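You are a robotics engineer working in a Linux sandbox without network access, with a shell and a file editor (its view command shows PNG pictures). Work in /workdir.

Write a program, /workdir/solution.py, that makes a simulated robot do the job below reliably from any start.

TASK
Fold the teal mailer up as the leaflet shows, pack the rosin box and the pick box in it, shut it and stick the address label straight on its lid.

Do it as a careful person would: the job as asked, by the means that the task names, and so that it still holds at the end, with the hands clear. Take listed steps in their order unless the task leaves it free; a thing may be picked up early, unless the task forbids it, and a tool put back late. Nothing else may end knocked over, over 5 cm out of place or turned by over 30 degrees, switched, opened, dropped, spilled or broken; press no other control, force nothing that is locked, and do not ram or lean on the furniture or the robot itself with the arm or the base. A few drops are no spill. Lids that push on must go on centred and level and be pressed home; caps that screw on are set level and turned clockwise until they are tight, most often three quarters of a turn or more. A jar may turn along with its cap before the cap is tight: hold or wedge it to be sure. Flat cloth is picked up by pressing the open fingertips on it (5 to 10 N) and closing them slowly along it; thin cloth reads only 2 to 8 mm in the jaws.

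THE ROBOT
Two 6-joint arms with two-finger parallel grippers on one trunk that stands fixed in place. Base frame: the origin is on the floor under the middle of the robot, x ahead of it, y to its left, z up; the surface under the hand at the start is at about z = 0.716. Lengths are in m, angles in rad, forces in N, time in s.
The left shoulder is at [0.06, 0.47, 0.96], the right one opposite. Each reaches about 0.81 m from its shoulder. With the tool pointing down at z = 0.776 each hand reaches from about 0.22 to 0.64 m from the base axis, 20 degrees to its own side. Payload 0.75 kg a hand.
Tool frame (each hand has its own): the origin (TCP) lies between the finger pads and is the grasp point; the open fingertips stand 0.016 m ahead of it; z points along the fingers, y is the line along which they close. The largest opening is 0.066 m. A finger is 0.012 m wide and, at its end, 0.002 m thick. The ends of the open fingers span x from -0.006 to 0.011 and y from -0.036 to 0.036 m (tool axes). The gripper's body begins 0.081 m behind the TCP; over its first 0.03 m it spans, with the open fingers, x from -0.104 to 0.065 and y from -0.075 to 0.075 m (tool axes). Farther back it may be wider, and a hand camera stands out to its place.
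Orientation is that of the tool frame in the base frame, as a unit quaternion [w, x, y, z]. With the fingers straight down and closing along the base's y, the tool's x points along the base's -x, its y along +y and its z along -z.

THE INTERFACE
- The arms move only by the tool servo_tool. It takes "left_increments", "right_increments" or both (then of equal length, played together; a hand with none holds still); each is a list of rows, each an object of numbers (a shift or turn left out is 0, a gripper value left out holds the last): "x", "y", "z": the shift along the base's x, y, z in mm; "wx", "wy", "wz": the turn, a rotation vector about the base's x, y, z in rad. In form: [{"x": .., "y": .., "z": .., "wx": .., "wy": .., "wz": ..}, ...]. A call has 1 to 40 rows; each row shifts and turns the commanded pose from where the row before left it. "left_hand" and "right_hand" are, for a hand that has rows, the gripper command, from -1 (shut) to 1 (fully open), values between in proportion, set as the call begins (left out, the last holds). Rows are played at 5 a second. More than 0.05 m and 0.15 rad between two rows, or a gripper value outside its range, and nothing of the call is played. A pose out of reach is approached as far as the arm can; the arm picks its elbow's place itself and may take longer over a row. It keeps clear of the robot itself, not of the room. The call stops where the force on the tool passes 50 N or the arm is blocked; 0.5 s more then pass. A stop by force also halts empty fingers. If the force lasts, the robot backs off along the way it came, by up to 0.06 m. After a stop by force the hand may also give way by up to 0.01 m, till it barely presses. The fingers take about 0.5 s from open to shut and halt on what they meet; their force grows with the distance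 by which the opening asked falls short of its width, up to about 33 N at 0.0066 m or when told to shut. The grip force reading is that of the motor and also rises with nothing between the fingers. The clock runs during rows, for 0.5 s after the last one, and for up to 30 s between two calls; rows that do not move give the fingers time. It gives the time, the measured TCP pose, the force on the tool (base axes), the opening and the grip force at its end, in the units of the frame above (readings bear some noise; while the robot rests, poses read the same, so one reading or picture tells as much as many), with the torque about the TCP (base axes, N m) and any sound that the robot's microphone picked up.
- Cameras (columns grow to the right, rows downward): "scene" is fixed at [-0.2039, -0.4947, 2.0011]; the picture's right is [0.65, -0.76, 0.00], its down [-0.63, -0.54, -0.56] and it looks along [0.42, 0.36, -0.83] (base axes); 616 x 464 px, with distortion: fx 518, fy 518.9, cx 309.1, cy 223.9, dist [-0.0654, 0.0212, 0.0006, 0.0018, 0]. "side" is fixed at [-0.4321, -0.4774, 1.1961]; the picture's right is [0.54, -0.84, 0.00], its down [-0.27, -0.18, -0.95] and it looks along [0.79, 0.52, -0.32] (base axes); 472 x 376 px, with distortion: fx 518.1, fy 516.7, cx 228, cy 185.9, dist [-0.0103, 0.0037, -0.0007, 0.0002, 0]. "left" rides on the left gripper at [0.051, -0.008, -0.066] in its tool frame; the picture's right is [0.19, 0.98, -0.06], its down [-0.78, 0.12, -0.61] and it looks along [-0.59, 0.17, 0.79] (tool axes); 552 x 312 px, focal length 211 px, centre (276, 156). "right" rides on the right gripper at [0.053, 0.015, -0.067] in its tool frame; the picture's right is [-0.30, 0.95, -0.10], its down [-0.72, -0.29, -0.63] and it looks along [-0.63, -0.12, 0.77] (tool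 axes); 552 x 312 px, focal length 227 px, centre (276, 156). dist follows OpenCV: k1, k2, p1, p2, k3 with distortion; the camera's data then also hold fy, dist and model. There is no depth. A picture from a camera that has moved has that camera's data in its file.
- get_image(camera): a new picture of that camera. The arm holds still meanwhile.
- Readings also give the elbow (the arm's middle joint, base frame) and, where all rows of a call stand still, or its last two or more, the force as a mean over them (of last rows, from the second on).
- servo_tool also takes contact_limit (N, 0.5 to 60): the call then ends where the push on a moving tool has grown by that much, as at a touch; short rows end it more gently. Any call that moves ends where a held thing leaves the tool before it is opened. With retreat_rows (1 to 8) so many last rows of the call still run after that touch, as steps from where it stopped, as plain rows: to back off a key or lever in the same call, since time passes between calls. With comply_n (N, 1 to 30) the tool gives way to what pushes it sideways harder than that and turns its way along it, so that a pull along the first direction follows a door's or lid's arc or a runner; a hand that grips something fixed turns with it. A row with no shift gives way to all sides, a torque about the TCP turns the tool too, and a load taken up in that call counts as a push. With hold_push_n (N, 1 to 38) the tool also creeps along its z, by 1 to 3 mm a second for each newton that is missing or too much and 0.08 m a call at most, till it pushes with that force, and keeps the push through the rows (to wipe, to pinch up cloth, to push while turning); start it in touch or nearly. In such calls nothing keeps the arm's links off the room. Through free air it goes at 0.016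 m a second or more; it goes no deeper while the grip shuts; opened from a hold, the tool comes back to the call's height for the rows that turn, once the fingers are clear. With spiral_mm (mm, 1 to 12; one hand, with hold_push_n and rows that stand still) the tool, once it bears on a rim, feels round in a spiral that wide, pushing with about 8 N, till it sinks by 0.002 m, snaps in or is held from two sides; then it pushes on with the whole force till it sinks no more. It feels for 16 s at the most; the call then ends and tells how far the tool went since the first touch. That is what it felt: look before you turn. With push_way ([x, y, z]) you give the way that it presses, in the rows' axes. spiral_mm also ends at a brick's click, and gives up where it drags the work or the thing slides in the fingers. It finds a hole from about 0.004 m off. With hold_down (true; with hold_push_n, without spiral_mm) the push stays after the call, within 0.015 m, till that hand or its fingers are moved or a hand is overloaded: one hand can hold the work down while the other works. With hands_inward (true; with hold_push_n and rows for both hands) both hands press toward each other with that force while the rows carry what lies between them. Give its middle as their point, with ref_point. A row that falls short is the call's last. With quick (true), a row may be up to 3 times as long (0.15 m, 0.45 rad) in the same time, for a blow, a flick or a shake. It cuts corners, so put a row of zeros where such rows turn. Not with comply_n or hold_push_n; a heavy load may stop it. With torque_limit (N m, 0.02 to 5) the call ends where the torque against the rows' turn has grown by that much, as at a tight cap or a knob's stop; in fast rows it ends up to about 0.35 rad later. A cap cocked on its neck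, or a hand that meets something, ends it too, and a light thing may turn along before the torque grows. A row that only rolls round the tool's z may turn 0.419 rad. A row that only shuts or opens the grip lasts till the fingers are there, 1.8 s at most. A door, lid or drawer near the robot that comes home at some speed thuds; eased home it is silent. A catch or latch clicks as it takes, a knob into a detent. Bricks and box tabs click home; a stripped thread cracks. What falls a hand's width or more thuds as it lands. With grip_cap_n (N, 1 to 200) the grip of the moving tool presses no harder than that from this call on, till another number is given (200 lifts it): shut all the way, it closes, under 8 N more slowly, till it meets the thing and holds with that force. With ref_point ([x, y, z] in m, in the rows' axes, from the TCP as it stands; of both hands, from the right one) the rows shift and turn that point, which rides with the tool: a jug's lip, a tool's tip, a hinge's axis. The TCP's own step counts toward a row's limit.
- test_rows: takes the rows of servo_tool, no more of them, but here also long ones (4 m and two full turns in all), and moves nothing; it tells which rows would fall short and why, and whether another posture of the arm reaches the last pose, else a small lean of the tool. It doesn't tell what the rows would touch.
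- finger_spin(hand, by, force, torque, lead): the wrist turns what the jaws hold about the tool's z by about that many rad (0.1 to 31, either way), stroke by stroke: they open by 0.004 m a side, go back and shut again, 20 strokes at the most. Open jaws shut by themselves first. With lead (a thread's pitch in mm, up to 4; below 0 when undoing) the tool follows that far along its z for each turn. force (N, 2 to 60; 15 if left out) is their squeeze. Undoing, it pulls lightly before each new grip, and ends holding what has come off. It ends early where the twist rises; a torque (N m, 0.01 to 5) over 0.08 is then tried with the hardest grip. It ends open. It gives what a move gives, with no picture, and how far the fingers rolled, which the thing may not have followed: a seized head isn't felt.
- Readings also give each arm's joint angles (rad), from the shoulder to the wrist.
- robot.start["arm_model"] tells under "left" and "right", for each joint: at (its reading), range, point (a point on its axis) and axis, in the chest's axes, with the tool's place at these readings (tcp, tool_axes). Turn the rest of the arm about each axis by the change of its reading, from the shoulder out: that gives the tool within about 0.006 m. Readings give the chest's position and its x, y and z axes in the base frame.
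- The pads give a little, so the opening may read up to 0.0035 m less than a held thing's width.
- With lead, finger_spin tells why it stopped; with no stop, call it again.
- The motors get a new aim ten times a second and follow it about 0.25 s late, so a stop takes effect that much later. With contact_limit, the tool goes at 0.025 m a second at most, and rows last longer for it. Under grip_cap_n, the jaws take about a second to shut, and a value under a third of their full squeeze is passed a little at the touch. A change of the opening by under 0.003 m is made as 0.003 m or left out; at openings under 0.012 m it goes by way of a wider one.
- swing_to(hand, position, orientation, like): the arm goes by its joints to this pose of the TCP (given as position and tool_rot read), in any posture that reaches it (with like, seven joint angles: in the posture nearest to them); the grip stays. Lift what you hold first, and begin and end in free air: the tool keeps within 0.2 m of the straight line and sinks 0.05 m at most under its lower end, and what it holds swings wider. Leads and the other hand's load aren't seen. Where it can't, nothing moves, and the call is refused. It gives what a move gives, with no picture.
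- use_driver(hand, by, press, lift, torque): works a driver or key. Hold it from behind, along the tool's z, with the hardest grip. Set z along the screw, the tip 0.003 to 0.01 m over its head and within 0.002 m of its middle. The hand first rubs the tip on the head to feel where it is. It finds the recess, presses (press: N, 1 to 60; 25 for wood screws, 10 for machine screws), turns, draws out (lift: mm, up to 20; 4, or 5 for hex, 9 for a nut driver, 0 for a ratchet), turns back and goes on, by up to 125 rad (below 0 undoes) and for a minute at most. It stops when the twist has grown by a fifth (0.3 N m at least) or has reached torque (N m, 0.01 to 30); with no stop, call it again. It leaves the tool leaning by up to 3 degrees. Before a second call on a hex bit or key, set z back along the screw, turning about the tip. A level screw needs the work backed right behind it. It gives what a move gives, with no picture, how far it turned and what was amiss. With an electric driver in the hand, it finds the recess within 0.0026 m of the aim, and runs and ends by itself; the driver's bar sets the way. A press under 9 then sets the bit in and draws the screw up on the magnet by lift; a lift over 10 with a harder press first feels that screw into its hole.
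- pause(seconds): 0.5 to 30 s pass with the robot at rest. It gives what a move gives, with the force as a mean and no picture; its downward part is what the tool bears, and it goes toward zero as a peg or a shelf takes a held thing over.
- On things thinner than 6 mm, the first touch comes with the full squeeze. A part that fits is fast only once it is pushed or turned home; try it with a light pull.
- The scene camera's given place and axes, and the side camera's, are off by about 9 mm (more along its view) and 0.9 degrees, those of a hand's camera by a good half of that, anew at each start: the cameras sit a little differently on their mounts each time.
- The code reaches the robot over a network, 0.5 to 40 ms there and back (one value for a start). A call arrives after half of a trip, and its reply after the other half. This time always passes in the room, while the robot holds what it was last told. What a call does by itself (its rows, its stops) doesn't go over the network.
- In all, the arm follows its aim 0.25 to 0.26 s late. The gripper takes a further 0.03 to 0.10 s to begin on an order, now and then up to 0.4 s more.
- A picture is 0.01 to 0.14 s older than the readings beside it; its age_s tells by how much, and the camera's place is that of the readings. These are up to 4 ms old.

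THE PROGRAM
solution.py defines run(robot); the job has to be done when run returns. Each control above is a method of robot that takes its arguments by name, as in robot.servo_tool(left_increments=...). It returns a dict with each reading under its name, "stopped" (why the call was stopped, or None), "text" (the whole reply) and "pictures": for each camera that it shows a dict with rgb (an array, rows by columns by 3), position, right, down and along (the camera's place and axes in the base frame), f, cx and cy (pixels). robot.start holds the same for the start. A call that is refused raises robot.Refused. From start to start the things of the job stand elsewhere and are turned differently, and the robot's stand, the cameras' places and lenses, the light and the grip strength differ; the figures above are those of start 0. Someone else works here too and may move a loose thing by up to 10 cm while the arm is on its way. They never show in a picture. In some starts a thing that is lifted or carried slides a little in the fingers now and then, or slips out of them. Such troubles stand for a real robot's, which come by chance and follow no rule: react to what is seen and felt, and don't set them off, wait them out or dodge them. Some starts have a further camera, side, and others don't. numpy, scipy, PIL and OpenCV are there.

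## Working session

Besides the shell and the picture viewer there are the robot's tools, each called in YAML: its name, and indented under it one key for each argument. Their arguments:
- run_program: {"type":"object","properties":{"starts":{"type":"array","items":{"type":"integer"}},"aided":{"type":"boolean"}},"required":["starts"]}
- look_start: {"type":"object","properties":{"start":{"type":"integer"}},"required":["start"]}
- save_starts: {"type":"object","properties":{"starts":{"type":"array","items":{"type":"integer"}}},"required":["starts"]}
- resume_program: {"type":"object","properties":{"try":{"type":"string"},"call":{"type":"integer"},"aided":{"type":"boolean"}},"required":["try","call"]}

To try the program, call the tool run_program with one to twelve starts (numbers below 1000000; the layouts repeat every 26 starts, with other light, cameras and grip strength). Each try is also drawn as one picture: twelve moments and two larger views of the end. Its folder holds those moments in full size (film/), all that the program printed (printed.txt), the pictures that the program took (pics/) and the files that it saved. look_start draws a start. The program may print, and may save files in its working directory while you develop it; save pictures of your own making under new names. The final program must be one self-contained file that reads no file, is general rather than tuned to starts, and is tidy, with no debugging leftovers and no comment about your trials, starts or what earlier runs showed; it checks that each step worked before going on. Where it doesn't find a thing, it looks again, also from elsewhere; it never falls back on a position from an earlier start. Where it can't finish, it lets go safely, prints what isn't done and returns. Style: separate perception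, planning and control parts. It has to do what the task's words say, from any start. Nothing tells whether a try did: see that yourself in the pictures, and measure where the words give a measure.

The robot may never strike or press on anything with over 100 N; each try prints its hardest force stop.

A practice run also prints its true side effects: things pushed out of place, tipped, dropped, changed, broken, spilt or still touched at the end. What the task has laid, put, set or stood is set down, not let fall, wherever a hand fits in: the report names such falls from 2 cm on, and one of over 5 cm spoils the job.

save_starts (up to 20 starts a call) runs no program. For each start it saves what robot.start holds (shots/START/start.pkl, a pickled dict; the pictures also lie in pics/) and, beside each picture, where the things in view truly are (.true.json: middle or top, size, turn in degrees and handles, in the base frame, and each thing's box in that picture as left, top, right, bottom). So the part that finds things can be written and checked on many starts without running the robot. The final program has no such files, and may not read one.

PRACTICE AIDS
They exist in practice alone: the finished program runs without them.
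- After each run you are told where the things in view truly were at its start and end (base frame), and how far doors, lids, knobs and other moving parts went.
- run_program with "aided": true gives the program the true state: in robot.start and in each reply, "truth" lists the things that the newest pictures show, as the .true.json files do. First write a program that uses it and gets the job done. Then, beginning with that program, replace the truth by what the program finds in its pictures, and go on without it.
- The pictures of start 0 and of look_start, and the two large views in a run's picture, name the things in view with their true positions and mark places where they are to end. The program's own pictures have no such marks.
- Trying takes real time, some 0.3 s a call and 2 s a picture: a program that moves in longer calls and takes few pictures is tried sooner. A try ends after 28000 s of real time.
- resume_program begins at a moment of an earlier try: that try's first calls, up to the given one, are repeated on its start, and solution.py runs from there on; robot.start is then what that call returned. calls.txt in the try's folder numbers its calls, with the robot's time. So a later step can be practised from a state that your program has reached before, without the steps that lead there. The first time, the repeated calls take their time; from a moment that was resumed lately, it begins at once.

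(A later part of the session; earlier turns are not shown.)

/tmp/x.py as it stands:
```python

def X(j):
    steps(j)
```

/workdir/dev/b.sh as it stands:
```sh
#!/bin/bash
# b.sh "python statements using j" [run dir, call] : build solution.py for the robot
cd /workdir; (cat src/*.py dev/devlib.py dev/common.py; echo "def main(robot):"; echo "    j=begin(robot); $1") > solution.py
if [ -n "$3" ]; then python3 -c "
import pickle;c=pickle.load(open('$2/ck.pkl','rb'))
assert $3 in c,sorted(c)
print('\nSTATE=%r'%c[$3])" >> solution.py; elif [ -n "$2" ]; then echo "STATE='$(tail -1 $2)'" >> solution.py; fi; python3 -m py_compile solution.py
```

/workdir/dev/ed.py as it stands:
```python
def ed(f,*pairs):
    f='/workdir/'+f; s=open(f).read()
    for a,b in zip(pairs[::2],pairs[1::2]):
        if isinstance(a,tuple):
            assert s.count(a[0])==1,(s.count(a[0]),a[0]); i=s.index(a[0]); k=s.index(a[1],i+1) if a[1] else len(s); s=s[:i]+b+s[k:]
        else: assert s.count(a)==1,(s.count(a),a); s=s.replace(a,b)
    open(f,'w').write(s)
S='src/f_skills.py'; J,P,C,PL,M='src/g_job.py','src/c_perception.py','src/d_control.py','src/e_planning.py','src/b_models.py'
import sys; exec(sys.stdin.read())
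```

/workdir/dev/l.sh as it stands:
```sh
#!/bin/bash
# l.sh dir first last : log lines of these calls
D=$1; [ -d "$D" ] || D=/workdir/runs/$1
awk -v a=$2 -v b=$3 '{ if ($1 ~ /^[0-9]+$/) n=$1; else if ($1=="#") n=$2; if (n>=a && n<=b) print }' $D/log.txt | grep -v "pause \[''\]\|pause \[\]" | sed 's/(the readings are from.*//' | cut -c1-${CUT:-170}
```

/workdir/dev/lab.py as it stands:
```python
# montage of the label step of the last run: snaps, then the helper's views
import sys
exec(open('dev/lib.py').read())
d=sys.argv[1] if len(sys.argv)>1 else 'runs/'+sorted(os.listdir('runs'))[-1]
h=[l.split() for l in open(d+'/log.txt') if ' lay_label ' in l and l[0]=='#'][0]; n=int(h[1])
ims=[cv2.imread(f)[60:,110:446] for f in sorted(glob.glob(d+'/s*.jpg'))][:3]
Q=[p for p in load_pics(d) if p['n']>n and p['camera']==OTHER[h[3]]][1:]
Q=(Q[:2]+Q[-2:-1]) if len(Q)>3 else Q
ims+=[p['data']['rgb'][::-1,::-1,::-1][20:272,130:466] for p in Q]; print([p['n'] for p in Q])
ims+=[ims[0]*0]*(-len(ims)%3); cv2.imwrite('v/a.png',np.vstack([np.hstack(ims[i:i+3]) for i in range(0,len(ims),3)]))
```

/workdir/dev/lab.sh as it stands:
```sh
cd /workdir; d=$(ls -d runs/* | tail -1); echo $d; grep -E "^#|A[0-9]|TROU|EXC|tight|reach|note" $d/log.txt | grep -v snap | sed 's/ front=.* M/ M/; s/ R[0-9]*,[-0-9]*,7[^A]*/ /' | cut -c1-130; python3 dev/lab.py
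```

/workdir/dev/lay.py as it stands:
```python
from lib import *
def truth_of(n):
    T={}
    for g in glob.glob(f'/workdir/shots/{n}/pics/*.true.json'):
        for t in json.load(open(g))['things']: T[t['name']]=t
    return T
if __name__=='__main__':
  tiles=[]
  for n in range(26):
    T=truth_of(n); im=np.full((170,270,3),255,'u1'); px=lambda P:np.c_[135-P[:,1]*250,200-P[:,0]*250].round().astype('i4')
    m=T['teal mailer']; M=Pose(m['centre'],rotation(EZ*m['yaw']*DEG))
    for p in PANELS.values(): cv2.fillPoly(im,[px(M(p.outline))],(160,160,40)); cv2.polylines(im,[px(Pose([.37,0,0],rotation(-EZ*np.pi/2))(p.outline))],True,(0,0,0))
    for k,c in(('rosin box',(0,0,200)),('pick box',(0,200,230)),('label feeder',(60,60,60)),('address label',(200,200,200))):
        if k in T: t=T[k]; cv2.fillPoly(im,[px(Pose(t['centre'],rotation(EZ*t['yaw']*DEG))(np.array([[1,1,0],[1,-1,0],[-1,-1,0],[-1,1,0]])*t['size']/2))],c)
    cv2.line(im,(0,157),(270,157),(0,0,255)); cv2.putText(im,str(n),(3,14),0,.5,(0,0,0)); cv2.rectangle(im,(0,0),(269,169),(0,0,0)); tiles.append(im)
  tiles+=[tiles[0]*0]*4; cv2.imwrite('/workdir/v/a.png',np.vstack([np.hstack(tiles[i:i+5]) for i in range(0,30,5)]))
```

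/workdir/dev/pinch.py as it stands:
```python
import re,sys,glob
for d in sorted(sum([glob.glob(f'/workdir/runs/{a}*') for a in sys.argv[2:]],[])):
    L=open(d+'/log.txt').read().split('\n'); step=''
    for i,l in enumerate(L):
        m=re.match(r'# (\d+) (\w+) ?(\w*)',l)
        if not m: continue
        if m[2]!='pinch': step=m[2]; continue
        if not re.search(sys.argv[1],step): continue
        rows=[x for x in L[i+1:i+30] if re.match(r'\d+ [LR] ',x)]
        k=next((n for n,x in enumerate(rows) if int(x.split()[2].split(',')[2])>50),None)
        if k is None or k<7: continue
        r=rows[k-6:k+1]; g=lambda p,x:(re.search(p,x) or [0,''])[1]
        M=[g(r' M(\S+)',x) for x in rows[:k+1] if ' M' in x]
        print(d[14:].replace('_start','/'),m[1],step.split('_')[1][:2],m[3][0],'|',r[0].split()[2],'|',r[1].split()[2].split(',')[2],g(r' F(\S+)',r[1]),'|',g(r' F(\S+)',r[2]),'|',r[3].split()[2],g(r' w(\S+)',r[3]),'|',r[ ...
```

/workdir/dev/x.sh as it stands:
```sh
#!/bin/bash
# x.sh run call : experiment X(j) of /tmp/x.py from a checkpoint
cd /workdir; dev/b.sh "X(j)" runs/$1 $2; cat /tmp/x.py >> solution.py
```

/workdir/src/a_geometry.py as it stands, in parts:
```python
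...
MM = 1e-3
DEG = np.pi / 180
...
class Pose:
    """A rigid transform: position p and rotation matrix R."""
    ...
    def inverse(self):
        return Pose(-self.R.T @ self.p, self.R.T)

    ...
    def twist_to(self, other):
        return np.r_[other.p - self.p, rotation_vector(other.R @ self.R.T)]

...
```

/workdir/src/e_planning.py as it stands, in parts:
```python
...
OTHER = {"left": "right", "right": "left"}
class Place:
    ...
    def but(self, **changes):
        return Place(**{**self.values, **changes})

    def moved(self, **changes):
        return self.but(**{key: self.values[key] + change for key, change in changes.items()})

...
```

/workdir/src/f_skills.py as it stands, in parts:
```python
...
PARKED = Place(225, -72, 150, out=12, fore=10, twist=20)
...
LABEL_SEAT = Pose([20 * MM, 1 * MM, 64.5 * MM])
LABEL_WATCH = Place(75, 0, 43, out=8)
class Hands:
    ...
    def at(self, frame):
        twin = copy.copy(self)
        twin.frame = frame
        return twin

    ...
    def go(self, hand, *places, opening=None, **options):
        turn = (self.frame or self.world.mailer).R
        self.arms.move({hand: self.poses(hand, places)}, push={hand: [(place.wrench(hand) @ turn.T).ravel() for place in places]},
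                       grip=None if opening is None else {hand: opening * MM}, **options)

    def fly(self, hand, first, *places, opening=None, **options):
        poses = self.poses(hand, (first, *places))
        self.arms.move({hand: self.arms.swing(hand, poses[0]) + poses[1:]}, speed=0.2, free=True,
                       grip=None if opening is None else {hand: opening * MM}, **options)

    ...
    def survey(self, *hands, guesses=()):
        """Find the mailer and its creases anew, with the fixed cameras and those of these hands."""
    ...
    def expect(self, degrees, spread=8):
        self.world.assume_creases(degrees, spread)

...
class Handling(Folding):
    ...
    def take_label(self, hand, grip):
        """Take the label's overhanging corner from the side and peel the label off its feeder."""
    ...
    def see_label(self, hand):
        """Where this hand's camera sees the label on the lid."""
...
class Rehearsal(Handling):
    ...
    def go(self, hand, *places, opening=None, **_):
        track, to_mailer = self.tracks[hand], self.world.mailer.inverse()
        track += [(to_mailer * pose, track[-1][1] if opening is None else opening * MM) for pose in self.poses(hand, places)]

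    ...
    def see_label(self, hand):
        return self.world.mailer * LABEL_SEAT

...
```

resume_program:
  try: "086_start45"
  call: 570
  aided: true

```text
start 45: the program ran to its end; ended at 1424 s after 166 calls; force stops 0; side effects: kit label is still touched; picture: runs/087_start45/film.png
truly, at the start (base frame, m): teal mailer middle [0.309, 0.104, 0.723], turned -87.0 degrees; rosin box middle [0.378, 0.304, 0.732], turned -77.0 degrees; teal mailer inside top [0.313, 0.104, 0.724], turned -87.0 degrees; pick box middle [0.477, 0.299, 0.732], turned -99.0 degrees; address label middle [0.271, -0.239, 0.796], turned -125.0 degrees; teal mailer right outer wall middle [0.316, -0.021, 0.723], turned to -0.0 degrees (shut 90.0, open 0.0); teal mailer right wall top middle [0.318, -0.055, 0.723], turned to 0.0 degrees (shut 90.0, open 0.0); teal mailer right back ear middle [0.4, -0.004, 0.723], turned to 0.0 degrees (shut 90.0, open 0.0); teal mailer right inner wall middle [0.32, -0.09, 0.723], turned to 0.0 degrees (shut 90.0, open 0.0); teal mailer right front ear middle [0.232, -0.015, 0.723], turned to -0.0 degrees (shut 90.0, open 0.0); teal mailer right lid wing middle [0.484, 0.009, 0.723], turned to 0.0 degrees (shut 90.0, open 0.0); teal mailer back wall middle [0.394, 0.109, 0.723], turned to -0.0 degrees (shut 90.0, open 0.0); teal mailer left inner wall middle [0.297, 0.298, 0.723], turned to 0.0 degrees (shut 90.0, open 0.0); teal mailer left back ear middle [0.386, 0.223, 0.723], turned to 0.0 degrees (shut 90.0, open 0.0); teal mailer left wall top middle [0.299, 0.264, 0.723], turned to 0.0 degrees (shut 90.0, open 0.0); teal mailer front wall middle [0.224, 0.099, 0.723], turned to 0.0 degrees (shut 90.0, open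 0.0)
truly, at the end (base frame, m): teal mailer middle [0.41, 0.022, 0.723], turned -80.0 degrees; address label middle [0.256, -0.164, 0.784], turned 169.0 degrees; label feeder middle [0.304, -0.262, 0.759], turned -125.0 degrees; teal mailer right wall top middle [0.425, -0.067, 0.786], turned to 93.2 degrees (shut 90.0, open 0.0); teal mailer right outer wall middle [0.426, -0.07, 0.755], turned to 89.6 degrees (shut 90.0, open 0.0); teal mailer right lid wing middle [0.424, -0.058, 0.76], turned to 93.0 degrees (shut 90.0, open 0.0); teal mailer front wall middle [0.356, 0.012, 0.754], turned to 89.2 degrees (shut 90.0, open 0.0); teal mailer tuck flap middle [0.359, 0.013, 0.753], turned to 88.3 degrees (shut 90.0, open 0.0); teal mailer lid middle [0.41, 0.022, 0.784], turned to 91.3 degrees (shut 90.0, open 0.0); teal mailer back wall middle [0.462, 0.031, 0.754], turned to 91.1 degrees (shut 90.0, open 0.0); teal mailer left wall top middle [0.394, 0.111, 0.786], turned to 93.1 degrees (shut 90.0, open 0.0); teal mailer left inner wall middle [0.395, 0.107, 0.754], turned to 86.2 degrees (shut 90.0, open 0.0); teal mailer left outer wall middle [0.394, 0.114, 0.755], turned to 89.6 degrees (shut 90.0, open 0.0)
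truly, parts that move: teal mailer right outer wall turns from 90 (shut) to 0 (open) degrees: -0 at the start, -0.1 to 90.5 on the way, 89.6 at the end; teal mailer right wall top turns from 90 (shut) to 0 (open) degrees: 0 at the start, -0.2 to 98.1 on the way, 93.2 at the end; teal mailer right back ear turns from 90 (shut) to 0 (open) degrees: 0 at the start, -30.4 to 165.4 on the way, 89.5 at the end; teal mailer right inner wall turns from 90 (shut) to 0 (open) degrees: 0 at the start, -0.1 to 112.2 on the way, 86.1 at the end; teal mailer right front ear turns from 90 (shut) to 0 (open) degrees: -0 at the start, -52.5 to 165.2 on the way, 89.5 at the end; teal mailer right lid wing turns from 90 (shut) to 0 (open) degrees: 0 at the start, -0.8 to 168.8 on the way, 93 at the end; teal mailer back wall turns from 90 (shut) to 0 (open) degrees: -0 at the start, -0 to 149 on the way, 91.1 at the end; teal mailer left inner wall turns from 90 (shut) to 0 (open) degrees: 0 at the start, -0.1 to 112.5 on the way, 86.2 at the end
Trying again to lay the label on the lid: a move was cut short.
Trying again to lay the label on the lid: the label is not where it was.
Trying again to lay the label on the lid: the label is not where it was.
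Trying again to lay the label on the lid: the label is not where it was.
```

```bash
cd /workdir && bash dev/lab.sh | head -70
```

```text
runs/087_start45
# 570 lay_label left
571 L 175,-185,120 e1,-2,1 w66.1 | M410,22,723/-80 A271,-239,796/-125
  note feeder 0.91 266,-234/-124 err -5,5,1/1
  note feeder 1.00 266,-233/-126 err -5,6,1/-1
579 L 194,-194,75 w0.3 | A271,-239,801/-125
580 L 205,-179,163 | A289,-244,875/-126/t26
584 R 185,-49,136 e90,-50,28 w65.8 | right hand out of reach, approached as far as the arm can: row 2 (row 2: the arm would meet t
TROUBLE 584 a move was cut short < lay_label perform
# 584 recover
585 R 185,-49,135 e-15,9,-84 | right hand out of reach, approached as far as the arm can: row 1 (row 1: the arm would meet the oth
TROUBLE 585 a move was cut short < back_off recover
587 L 144,-147,201 w22.0 | A308,-170,891/-126/t40
588 L -290,-54,261 w65.8 | A352,273,953/117/t90
# 592 look_around
593 L -182,-32,210 | A381,185,896/128/t86
595 L -331,-6,209 | A378,341,893/103/t87
597 L -481,1,210 | A357,499,894/128/t90
599 L -288,-53,260 | A342,281,948/100/t89
600 R 209,-102,211 | A342,292,946/117/t90
602 R 359,-128,210 | A342,292,946/124/t90
604 R 503,-176,210 | A342,292,946/121/t90
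606 R 302,-158,260 | A342,292,946/117/t90
  note feeder 0.33 765,390/164 err 423,98,-150/-43
609 L -226,-71,149 | A329,243,839/132/t88
610 R 225,-72,152 | A330,245,838/129/t91
# 614 lay_label left
615 L 171,-184,120 | A251,-170,796/-174/t58
617 L 161,-171,113 e-1,-1,1 | A256,-164,787/174/t47
  note feeder 0.22 240,-147/-132 err -16,17,10/-36
  note feeder 0.08 268,-247/-105 err 12,-83,-2/-9
619 L 170,-181,121 e-1,2,2 | A249,-167,798/176/t56
621 L 162,-171,110 e-1,-1,-2 | A255,-165,785/171/t45
  note feeder 0.24 240,-145/-132 err -15,20,12/-33
  note feeder 0.13 266,-250/-104 err 11,-85,5/-5
TROUBLE 622 the label is not where it was < see_feeder take_label
# 622 recover
623 R 239,-83,234 | A255,-164,785/170/t45
624 R 301,-157,261 | A255,-164,785/170/t44
625 L 111,-142,167 | A275,-110,842/170/t44
626 L -289,-55,260 | A340,301,946/89/t90
# 630 look_around
631 L -183,-33,210 | A379,185,896/133/t85
633 L -330,-5,210 | A382,343,894/107/t91
635 L -482,3,210 | A362,496,894/123/t90
637 L -287,-54,261 | A341,283,948/92/t89
638 R 210,-102,211 | A341,290,947/97/t90
640 R 357,-128,210 | A341,291,947/104/t90
642 R 501,-173,211 | A341,291,947/111/t90
644 R 302,-159,260 | A341,291,947/120/t90
  note feeder 0.33 765,390/164 err 424,99,-151/44
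647 L -225,-72,150 | A328,243,839/138/t88
648 R 225,-72,149 | A329,244,838/124/t91
# 652 lay_label left
653 L 171,-183,120 | A252,-173,796/-168/t58
655 L 162,-170,114 | A257,-165,788/177/t48
  note feeder 0.19 248,-161/-90 err -9,4,9/3
  note feeder 0.10 264,-240/-104 err 7,-75,9/-11
657 L 172,-181,122 e1,2,3 | A249,-170,799/176/t55
659 L 163,-169,112 | A256,-165,788/170/t44
  note feeder 0.27 250,-159/-123 err -6,6,9/-23
  note feeder 0.08 265,-241/-105 err 9,-76,5/-5
TROUBLE 660 the label is not where it was < see_feeder take_label
# 660 recover
661 R 240,-84,231 | A256,-165,788/169/t44
663 L 112,-141,169 | A275,-110,844/168/t44
664 L -289,-54,260 | A340,301,945/90/t90
# 668 look_around
669 L -183,-30,210 | A381,187,896/131/t86
671 L -329,-6,210 e2,0,0 | A378,339,895/101/t87Exception ignored on flushing sys.stdout:
BrokenPipeError: [Errno 32] Broken pipe
```

```bash
cd /workdir && python3 dev/ed.py <<'E'
ed(S,('''    def lay_label(self, hand, grip):''','''        tack, loose = '''),'''    def line_up_label(self, hand, grip):
        """Bring the held label down straight on the lid while the other hand watches. Gives the frame of the grip."""
        helper = OTHER[hand]
        self.at(self.world.mailer * LABEL_SEAT).fly(hand, grip.moved(x=75, y=7, z=75))
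        self.fly(helper, PARKED)
        self.expect({"back": 90, "lid": 91, "tuck": 89, "left wing": 92, "right wing": 92}, 0.5)
        self.survey(helper)
        frame = self.world.mailer * LABEL_SEAT
        self.at(frame).fly(helper, LABEL_WATCH, opening=66)
        self.at(frame).fly(hand, grip.moved(x=-5, y=7, z=70), grip.moved(x=-5, y=7, z=45))
        self.at(frame).go(hand, grip.moved(x=-2, y=3, z=25), grip.moved(z=10), grip, speed=0.03)
        for _ in range(3):
            seen = self.see_label(helper)
            seat = self.world.mailer * LABEL_SEAT
            error = seen.twist_to(seat)
            if np.linalg.norm(error[:2]) < 3 * MM and abs(error[5]) < 1.5 * DEG:
                break
            frame = seat * seen.inverse() * frame
            self.at(frame).go(hand, grip.moved(z=8), grip, speed=0.03)
        return frame

    def lay_label(self, hand, grip):
        """The label would stick to a finger that lets go of it in the air, so the other hand tacks it down first."""
        self.take_label(hand, grip)
        grip, helper = grip.but(z=3.5, out=64), OTHER[hand]
        try:
            frame = self.line_up_label(hand, grip)
        except Trouble:
            frame = self.line_up_label(hand, grip)
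        seat = self.world.mailer * LABEL_SEAT
''')
E
dev/x.sh 086_start45 570
```

```text
(no output)
```

resume_program:
  try: "086_start45"
  call: 570
  aided: true

```text
start 45: the program ran to its end; ended at 1335 s after 72 calls; force stops 0; side effects: none; picture: runs/088_start45/film.png
truly, at the start (base frame, m): teal mailer middle [0.309, 0.104, 0.723], turned -87.0 degrees; rosin box middle [0.378, 0.304, 0.732], turned -77.0 degrees; teal mailer inside top [0.313, 0.104, 0.724], turned -87.0 degrees; pick box middle [0.477, 0.299, 0.732], turned -99.0 degrees; address label middle [0.271, -0.239, 0.796], turned -125.0 degrees; teal mailer right outer wall middle [0.316, -0.021, 0.723], turned to -0.0 degrees (shut 90.0, open 0.0); teal mailer right wall top middle [0.318, -0.055, 0.723], turned to 0.0 degrees (shut 90.0, open 0.0); teal mailer right back ear middle [0.4, -0.004, 0.723], turned to 0.0 degrees (shut 90.0, open 0.0); teal mailer right inner wall middle [0.32, -0.09, 0.723], turned to 0.0 degrees (shut 90.0, open 0.0); teal mailer right front ear middle [0.232, -0.015, 0.723], turned to -0.0 degrees (shut 90.0, open 0.0); teal mailer right lid wing middle [0.484, 0.009, 0.723], turned to 0.0 degrees (shut 90.0, open 0.0); teal mailer back wall middle [0.394, 0.109, 0.723], turned to -0.0 degrees (shut 90.0, open 0.0); teal mailer left inner wall middle [0.297, 0.298, 0.723], turned to 0.0 degrees (shut 90.0, open 0.0); teal mailer left back ear middle [0.386, 0.223, 0.723], turned to 0.0 degrees (shut 90.0, open 0.0); teal mailer left wall top middle [0.299, 0.264, 0.723], turned to 0.0 degrees (shut 90.0, open 0.0); teal mailer front wall middle [0.224, 0.099, 0.723], turned to 0.0 degrees (shut 90.0, open 0.0)
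truly, at the end (base frame, m): address label middle [0.383, 0.011, 0.785], turned -84.0 degrees; label feeder middle [0.304, -0.262, 0.759], turned -125.0 degrees; teal mailer left wall top middle [0.364, 0.127, 0.786], turned to 93.1 degrees (shut 90.0, open 0.0); teal mailer right wall top middle [0.389, -0.052, 0.786], turned to 93.2 degrees (shut 90.0, open 0.0); teal mailer left outer wall middle [0.363, 0.13, 0.755], turned to 89.6 degrees (shut 90.0, open 0.0); teal mailer right outer wall middle [0.389, -0.055, 0.755], turned to 89.6 degrees (shut 90.0, open 0.0); teal mailer left inner wall middle [0.364, 0.123, 0.754], turned to 86.3 degrees (shut 90.0, open 0.0); teal mailer left lid wing middle [0.366, 0.118, 0.76], turned to 92.9 degrees (shut 90.0, open 0.0); teal mailer right inner wall middle [0.388, -0.048, 0.754], turned to 86.2 degrees (shut 90.0, open 0.0); teal mailer right lid wing middle [0.389, -0.043, 0.76], turned to 92.9 degrees (shut 90.0, open 0.0); teal mailer lid middle [0.377, 0.037, 0.783], turned to 91.5 degrees (shut 90.0, open 0.0); teal mailer front wall middle [0.322, 0.03, 0.754], turned to 89.4 degrees (shut 90.0, open 0.0); teal mailer tuck flap middle [0.325, 0.03, 0.753], turned to 88.1 degrees (shut 90.0, open 0.0); teal mailer back wall middle [0.429, 0.045, 0.754], turned to 91.0 degrees (shut 90.0, open 0.0)
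truly, parts that move: teal mailer right outer wall turns from 90 (shut) to 0 (open) degrees: -0 at the start, -0 to 90.4 on the way, 89.6 at the end; teal mailer right wall top turns from 90 (shut) to 0 (open) degrees: 0 at the start, 0 to 93.2 on the way, 93.2 at the end; teal mailer right back ear turns from 90 (shut) to 0 (open) degrees: 0 at the start, 0 to 0 on the way, 0 at the end; teal mailer right inner wall turns from 90 (shut) to 0 (open) degrees: 0 at the start, 0 to 86.2 on the way, 86.2 at the end; teal mailer right front ear turns from 90 (shut) to 0 (open) degrees: -0 at the start, -0 to 89.5 on the way, 89.5 at the end; teal mailer right lid wing turns from 90 (shut) to 0 (open) degrees: 0 at the start, 0 to 93 on the way, 92.9 at the end; teal mailer back wall turns from 90 (shut) to 0 (open) degrees: -0 at the start, -0 to 91.2 on the way, 91 at the end; teal mailer left inner wall turns from 90 (shut) to 0 (open) degrees: 0 at the start, 0 to 86.3 on the way, 86.3 at the end
```

```bash
cd /workdir && bash dev/lab.sh 2>/dev/null | head -40
```

```text
runs/088_start45
# 570 lay_label left
571 L 175,-185,120 e1,-2,1 w66.1 | M410,22,723/-80? A271,-239,796/-125
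  note feeder 0.91 266,-234/-124 err -5,5,1/1
  note feeder 1.00 266,-233/-125 err -5,6,1/0
579 L 194,-194,75 w0.0 | A271,-239,801/-125
580 L 205,-179,163 | A289,-244,874/-127/t27
581 L -73,-27,143 | A411,74,843/-86/t34
582 R 224,-72,150 w65.8 | A411,74,843/-86/t33
586 R 94,0,107 | A411,75,843/-86/t33
587 L 8,-28,112 | A423,-7,814/-86/t33
588 L 3,-34,70 e1,1,2 | M411,19,723/-80 A419,-7,790/-82/t3
   tight left j5 0.69 slack 0.05
   tight left j5 0.69 slack 0.05
590 L -2,-41,70 e2,-2,2 | M405,22,723/-78 A413,-4,790/-80/t3
TROUBLE 591 a hand cannot reach where it has to go < line_up_label lay_label
592 L -70,-29,139 e3,-1,-4 | tuck=89 M391,58,723/-78 A399,33,786/-80/t2 stopped in row 5 (left hand): the held thing left the tool
609 R 35,7,65 w40.6 | tuck=88 A399,33,785/-80/t3
613 L -227,-73,149 e-2,-1,-1 w66.1 | A398,33,785/-80/t3
614 R 36,9,86 w40.0 | A399,33,785/-80/t3
# 619 drag 370,40/-82
   tight right j5 0.74 slack -0.0
   tight right j5 0.74 slack -0.0
   tight right j5 1.24 slack -0.0
   tight right j5 1.24 slack -0.0
622 L -63,16,44 e-1,-2,0 R 102,5,52 e0,-2,-2 | A382,12,785/-84/t2
623 L -152,40,104 R 152,43,114 | A382,11,785/-84/t2
# 629 press_label right
632 R 40,-2,68 e36,9,-1 w41.8 | A383,11,785/-84/t3
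[589, 591, 637]
```

```bash
cd /workdir && python3 dev/ed.py <<'E'
ed(S,'''            frame = seat * seen.inverse() * frame
            self.at(frame).go(hand, grip.moved(z=8), grip, speed=0.03)
''','''            with suppress(Trouble):
                better = seat * seen.inverse() * frame
                self.at(better).go(hand, grip.moved(z=8), grip, speed=0.03)
                frame = better
''','Pose([20 * MM, 1 * MM, 64.5 * MM])','Pose([18 * MM, 1 * MM, 64.5 * MM])')
E
for s in 26 27 30 34 35 36 37 38; do echo == $s; awk '/lay_label/{f=1} /press_label/{f=0} f' runs/086_start$s/log.txt | grep -E "^[0-9]+ [LR] [-0-9]+,-[0-9]+,(6|7)[0-9] " | grep -v "A[0-9,-]*,\(79[5-9]\|80.\)/-*[0-9]*$" | cut -c1-100; done; CUT=200 dev/l.sh 086_start34 196 230 | grep -v "^  see"
```

```text
== 26
596 R 501,-119,76 |
597 R 474,-112,72 |
598 R 474,-112,73 w2.3 | A320,-430,793/-85
605 R 38,-35,69 | tuck=89 A398,1,786/-91/t2
609 R 37,-36,68 e-2,-1,3 w5.9 | A397,1,784/-91/t3
610 R 63,-44,68 e-1,1,3 | A397,1,781/-91/t3
== 27
560 R 416,-132,77 |
561 R 389,-122,74 |
569 R 38,-36,69 | A400,-17,792/-91/t5
571 R 41,-36,68 | A399,-19,792/-89/t4
573 R 38,-41,68 | lid=90 tuck=90 A395,-15,793/-88/t1
575 R 43,-37,69 | lid=89 A394,-17,794/-86
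578 R 43,-37,67 w5.4 | lid=91 tuck=88 A393,-18,790/-85/t3
579 R 69,-46,67 e0,-1,2 w6.1 | A393,-19,788/-85/t3
== 30
538 R 470,-62,77 |
539 R 443,-67,74 |
547 R 37,-35,69 | M396,0,722/-90 A398,-26,791/-90/t2
549 R 33,-35,69 | M397,5,722/-90 A398,-20,791/-91/t2
551 R 34,-35,68 | tuck=89 M397,8,722/-90 A399,-17,791/-91/t2
555 R 37,-35,67 e-2,0,2 w5.6 | A398,-18,789/-90/t3
556 R 62,-44,68 e-1,1,2 | A398,-18,786/-90/t3
== 34
655 R 433,-125,77 |
656 R 406,-124,75 |
664 R 37,-36,69 | A392,-16,789/-91/t4
666 R 35,-33,68 | A395,-12,789/-89/t4
670 R 36,-34,66 w5.7 | A394,-12,787/-88/t3
671 R 63,-42,68 e0,0,3 | A394,-12,784/-88/t3
== 35
562 R 405,-115,79 |
563 R 380,-104,75 |
571 R 36,-36,68 e-2,-1,0 | A390,-13,799/-88/t2
575 R 38,-36,67 e-1,0,2 w5.7 | A389,-13,797/-88/t3
576 R 62,-46,67 e-2,-1,2 | RT=94 A389,-13,794/-88/t3
== 36
673 R 369,-72,77 |
674 R 343,-63,74 |
682 R 37,-35,69 | A357,-24,793/-90/t4
684 R 35,-35,67 | A358,-22,792/-89/t2
688 R 35,-35,67 e0,2,2 w5.6 | lid=91 A358,-22,791/-89/t3
689 R 59,-45,68 e-1,1,2 w6.0 | A358,-22,788/-89/t3
== 37
567 R 504,-84,78 |
568 R 477,-84,76 |
576 R 37,-35,68 | A385,-7,792/-93/t4
578 R 35,-35,68 | lid=90 tuck=89 A387,-5,793/-93/t2
580 R 36,-33,70 e-1,1,2 | lid=87 tuck=92 A388,-1,795/-90/t2
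582 R 35,-34,70 e0,2,2 | lid=88 A388,3,795/-88/t1
585 R 36,-35,66 w5.6 | lid=91 tuck=88 A387,2,790/-88/t3
586 R 60,-44,67 e-2,1,2 | A387,2,787/-88/t3
== 38
535 R 427,-58,78 | head pan, tilt: [0.049, 1.201]
536 R 399,-55,74 | head pan, tilt: [0.049, 1.201]
537 R 397,-54,77 e-1,1,3 w0.3 | A381,-346,793/-74 head pan, tilt: [0.049, 1.201]
544 R 37,-36,68 | A403,4,785/-90/t2 head pan, tilt: [0.049, 1.201]
546 R 36,-33,70 | lid=90 tuck=90 A407,6,786/-90/t1 head pan, tilt: [0.049, 1.201]
548 R 31,-34,70 e-1,1,2 | lid=89 A409,10,786/-91 head pan, tilt: [0.049, 1.201]
550 R 31,-34,70 e-1,1,2 | A411,13,786/-92 head pan, tilt: [0.049, 1.201]
553 R 32,-36,67 w5.9 | A409,13,782/-91/t3 head pan, tilt: [0.049, 1.201]
554 R 57,-44,68 e-1,1,2 | A409,13,779/-91/t3 head pan, tilt: [0.049, 1.201]
196 R 98,-77,76 e-1,2,2 w66.0 | front=7 RFE=1 M381,6,721/-93
197 R -4,-89,59 e1,-1,-3 |
198 L -146,-1,15 w59.8 |
199 L -146,-1,6 F-2,-4,24 |
200 L -146,-1,6 F-3,-7,32 |
201 L -146,-1,6 F-3,-7,32 |
205 R -6,-88,5 | M382,6,721/-93
206 R -4,-53,44 e1,-12,-6 | front=25 LFE=4 LO=7 LT=5 M398,9,745/-89/tilt12
207 R -7,-7,43 e-2,-8,-1 w44.7 | front=71 back=86 LT=2 M421,14,721/-84
208 R -5,1,16 e0,-12,-9 | front=59 M423,14,721/-83
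210 R 100,-60,106 w43.9 | front=40 RW=1 M424,14,721/-83
214 R -4,0,43 e1,-1,-2 |
215 R 3,10,16 e8,-3,-9 |
217 R 100,-59,107 |
221 R 225,-72,150 w66.0 |
222 L -151,0,105 | LT=1 M427,12,721/-83
223 L -225,-72,149 w65.8 |
TROUBLE 227 the front crease is at 39 degrees < inspect do_next_step
# 227 recover
228 R 239,-87,232 |
229 R 289,-166,259 |
230 L -243,-87,231 |
```

```bash
cd /workdir && for s in 26 27 30 34 35 36 37 38 45 49; do echo == $s; awk '/^#.*fold_front_wall/{f=1;c++} /^#.*(fold_ears|recover|drag)/{f=0} f&&c==1' runs/086_start$s/log.txt | grep -E "^[0-9]+ [LR] -?([0-9]|1[0-9]),|^[0-9]+ [LR] -?14[4-8],.* F" | awk '{a[NR]=$0} END{for(i=1;i<=NR;i++) if(i>=4&&i<=8) print a[i]}' | sed 's/head pan.*//' | cut -c1-130; done
```

```text
== 26
175 L -147,0,4 F1,-3,33 |
179 R -6,-88,5 |
180 R -7,-56,41 e-2,-15,-9 | front=37 LBE=-17 LO=5 LT=2 M397,26,727/-90/tilt5
181 R -11,-2,50 e-6,-2,5 w43.7 | front=116 LFE=-1 LT=1 M403,29,718/-89
182 R -10,11,38 e-5,-2,14 F1,-4,17 w42.7 | front=142 LFE=-10 RFE=-10 M403,30,718/-89
== 27
177 R 146,1,5 F-4,-1,29 |
181 L 6,-88,6 |
182 L 6,-88,5 |
183 L 6,-49,49 e1,-8,-1 | front=53 RFE=-1 RO=3 M396,-1,730/-90/tilt3
184 L 8,-3,46 e3,-4,1 w44.5 | front=128 M396,-1,725/-90
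== 30
175 R 146,1,6 F0,-7,30 |
179 L 5,-89,5 |
180 L 8,-53,48 e3,-12,-2 | front=32 RFE=2 RO=6 RT=4 M412,-1,743/-92/tilt10
181 L 9,-4,47 e4,-4,2 w44.4 | front=112 RFE=-1 RT=2 M415,-1,722/-92
182 L 9,11,36 e4,-2,11 F-1,-3,15 w43.4 | front=142 LFE=-10 RFE=-10
== 34
201 L -146,-1,6 F-3,-7,32 |
205 R -6,-88,5 | M382,6,721/-93
206 R -4,-53,44 e1,-12,-6 | front=25 LFE=4 LO=7 LT=5 M398,9,745/-89/tilt12
207 R -7,-7,43 e-2,-8,-1 w44.7 | front=71 back=86 LT=2 M421,14,721/-84
208 R -5,1,16 e0,-12,-9 | front=59 M423,14,721/-83
== 35
186 L -147,1,6 F2,-3,32 |
190 R -6,-88,4 | M384,1,731/-90
191 R -7,-46,50 e-2,-5,0 | front=57 LFE=-1 LO=2 M389,2,735/-89/tilt3
192 R -7,-1,49 e-2,-1,4 w43.8 | front=127 M390,3,731/-89
193 R -8,12,38 e-3,-1,13 F9,-7,20 w43.1 | front=146 LFE=-20 RFE=-20 M392,4,731/-88
== 36
200 L -148,1,5 e-2,1,0 F2,-7,29 |
204 R -6,-88,5 |
205 R -7,-52,45 e-2,-11,-5 | front=22 LFE=5 LO=9 LT=5 M397,9,753/-86/tilt14
206 R -6,-6,45 e-1,-7,0 w45.0 | front=69 back=87 M419,14,725/-80
207 R -2,7,16 e3,-6,-9 w44.5 | front=57 M424,16,725/-78
== 37
179 L -146,-1,5 F2,-5,31 | M372,13,724/-92
183 R -4,-89,4 |
184 R -5,-46,49 e0,-5,-1 | front=60 back=87 LFE=-1 LO=2 LT=2 M374,14,728/-91/tilt3
185 R -7,-3,46 e-2,-4,1 w44.2 | front=130 M374,14,724/-91
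186 R -9,8,37 e-4,-5,12 F5,-7,19 w43.6 | front=148 LFE=-25 RFE=-25 M376,14,724/-91
== 38
189 L -146,-1,5 F-7,-9,39 | 
193 R -4,-88,5 | 
194 R -4,-48,48 e1,-6,-2 | front=54 LBE=-16 LO=3 LT=2 M385,25,721/-90/tilt3 
195 R -7,-2,47 e-2,-2,2 w44.2 | front=126 LFE=-1 M385,25,716/-90 
196 R -9,10,39 e-4,-3,14 F2,-5,18 w43.2 | front=144 LFE=-15 RFE=-15 M388,26,716/-89 
== 45
210 R 148,0,5 F2,-5,32 |
214 L 5,-89,5 |
215 L 4,-44,49 e-1,-3,-1 | front=62 RO=1 M392,77,724/-97/tilt1
216 L 6,-1,46 e1,-2,1 w44.4 | front=131 M392,77,723/-97
217 L 7,11,36 e2,-2,11 F-5,-9,22 w43.5 | front=150 LFE=-30 RFE=-30 M396,76,723/-98
== 49
192 L -146,0,5 F-1,-8,30 |
196 R -6,-88,4 |
197 R -5,-54,44 e0,-13,-6 | front=26 LFE=4 LBE=-16 LO=6 LT=5 M409,44,750/-95/tilt11
198 R -8,-10,42 e-3,-11,-3 w44.5 | front=75 LT=1 M427,47,727/-90
199 R -4,3,15 e1,-10,-10 | front=59 M436,49,727/-87
```

```bash
cd /workdir && cp -r src /tmp/src_bak8 && python3 dev/pinch.py front 086 | cut -c1-150 | tail -22; cat dev/tplan.py; cat dev/s0.sh dev/f.sh
```

```text
086/26 158 fr r | 99,-85,1 | 0  | -2,0,24 | 102,-85,0 61.6 | 98,-80,13 10,-9,27 w 60.5 front=24 lid=1 RFE=2 387,24,718/-92
086/27 159 fr l | -101,-86,1 | 0  | 3,2,18 | -104,-85,0 60.9 | -101,-80,13 -12,-12,27 w 59.8 front=24 LFE=6 391,0,725/-89
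086/30 158 fr l | -99,-85,2 | 1  | 2,0,20 | -103,-86,0 61.2 | -98,-80,13 -9,-8,23 w 60.2 front=24 LFE=2 397,3,722/-88
086/34 184 fr r | 99,-84,1 | 0  | -4,-1,27 | 102,-85,-1 61.4 | 101,-81,13 9,-7,23 w 60.3 front=25 RFE=5 381,6,721/-93
086/34 267 fr l | -100,-85,2 | 1  | 2,0,18 | -103,-84,0 59.0 | -102,-80,13 -14,-10,28 w 56.4 front=48 399,6,721/-86
086/34 279 fr l | -99,-84,2 | 1  | 4,2,19 | -102,-82,0 57.2 | -102,-79,12 -11,-10,26 w 56.7 front=50 399,7,721/-86
086/34 291 fr l | -99,-84,2 | 1  | 4,1,17 | -103,-83,0 57.2 | -102,-80,13 -10,-7,28 w 56.7 front=50 LBE=-17 400,6,721/-86
086/35 168 fr r | 100,-84,3 | 1  | -2,1,27 | 103,-84,1 62.0 | 99,-79,14 9,-10,25 w 60.8 front=25 lid=1 RFE=3 383,1,731/-90
086/36 182 fr r | 101,-85,2 | 1  | -2,-1,21 | 103,-85,0 61.2 | 101,-82,13 13,-12,29 w 60.1 front=25 lid=1 RFE=4 376,1,724/-91
086/36 276 fr l | -100,-84,1 | 1  | 5,2,23 | -103,-85,0 59.2 | -102,-80,12 -10,-10,25 w 55.5 front=45 371,19,724/-89
086/36 288 fr l | -99,-84,1 | 1  | 3,-1,24 | -102,-85,0 58.5 | -101,-81,12 -11,-10,26 w 55.3 front=48 373,19,724/-89
086/36 300 fr l | -100,-85,2 | 1  | 3,-1,18 | -103,-85,0 59.0 | -102,-81,13 -12,-10,27 w 55.3 front=45 376,17,724/-90
086/37 162 fr r | 100,-85,1 | 0  | -3,1,19 | 103,-85,0 61.1 | 101,-81,13 12,-10,27 w 60.1 front=24 lid=1 RFE=7 371,13,724/-92
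086/38 172 fr r | 99,-85,1 | 0  | -5,3,21 | 102,-85,-1 62.0 | 101,-81,13 10,-10,24 w 61.1 front=25 lid=1 RFE=3 RW= 379,25,716/-91
086/45 192 fr l | -100,-85,2 | 1  | 4,0,20 | -103,-86,1 60.0 | -101,-83,13 -9,-15,29 w 58.9 front=24 lid=1 LFE=6 390,78,723/-97
086/49 174 fr r | 99,-84,2 | 1  | -7,2,20 | 102,-85,0 62.4 | 100,-82,14 12,-7,20 w 61.2 front=26 RFE=5 391,42,727/-99
086/49 248 fr l | -100,-85,1 | 0  | 4,1,16 | -103,-86,0 57.3 | -102,-83,12 -12,-13,28 w 56.2 front=45 441,49,727/-87
086/49 260 fr l | -101,-85,1 | 0  | 4,3,22 | -103,-85,0 58.5 | -101,-81,12 -10,-11,26 w 55.4 front=49 441,49,727/-87
086/49 272 fr l | -100,-85,1 | 0  | 1,2,18 | -104,-86,0 57.7 | -102,-82,12 -12,-12,27 w 54.6 front=51 443,49,727/-87
import sys; sys.path.insert(0,'/workdir/dev')
from lay import *
B={n:thaw(b) for n,b in pickle.load(open('/tmp/bench.pkl','rb')).items()}
t0=time.time(); r=Rehearsal(B[0].world); SW=[]
for st,hs in STEPS:
    rs={h:Rehearsal(r.world) for h in hs}; SW.append({h:rs[h].sweep(st,h) for h in hs}); r=rs[hs[0]]
print(time.time()-t0,[len(s.points) for d in SW for s in d.values()])
for n in map(int,sys.argv[1:]) if sys.argv[1:] else S12:
    b=B[n]; R=Room(b.world,b.things); t0=time.time()
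    F=[Pose([x,y,b.world.mailer.p[2]],rotation(EZ*a*DEG)) for x in np.arange(.31,.435,.015) for y in np.arange(-.12,.125,.02) for a in range(-114,-65,8)]
    M=np.array([np.max([R.margin(s,F,BOXES) for s in d.values()],0) for d in SW]); k=M.min(0).argmax(); o=[]
    for d in SW:
        h=max(d,key=lambda h:R.margin(d[h],[F[k]],BOXES)); m=R.margins(d[h],[F[k]],BOXES); w=min(m,key=m.get); o.append(f'{h[0].upper()}{m[w][0]*1e3:.0f}{w[:2]}')
    print(n,iv(F[k].p[:2]*1e3),round(F[k].yaw/DEG),*o,'| best',iv(M.max(1)*1e3),f'{time.time()-t0:.0f}s')
#!/bin/bash
# s0.sh start "python statements using j" outname [sim options] : my stand-in, the start's own layout
cd /workdir; export OMP_NUM_THREADS=1 OPENBLAS_NUM_THREADS=1; S=$1; C="$2"; O=/tmp/$3; shift 3
(cat src/*.py dev/devlib.py dev/common.py; echo "def main(robot):"; echo "    j=begin(robot,False); $C") > $O.py
python3 dev/sim.py $S src=$O.py out=$O err=1 "$@" ; cut -c1-${CUT:-200} $O/log.txt | tail -${TAIL:-200}
#!/bin/bash
# filter a log on stdin to one line of events
grep -E "^#|TROUBLE|WRONG|EXC|limit|STOP|Trace|Error" | grep -v "swing tour" | sed 's/^# //; s/ left/ L/; s/ right/ R/' | cut -c1-${CUT:-110} | head -${HEAD:-60} | awk '{printf "%s; ", $0} END {print ""}'
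```

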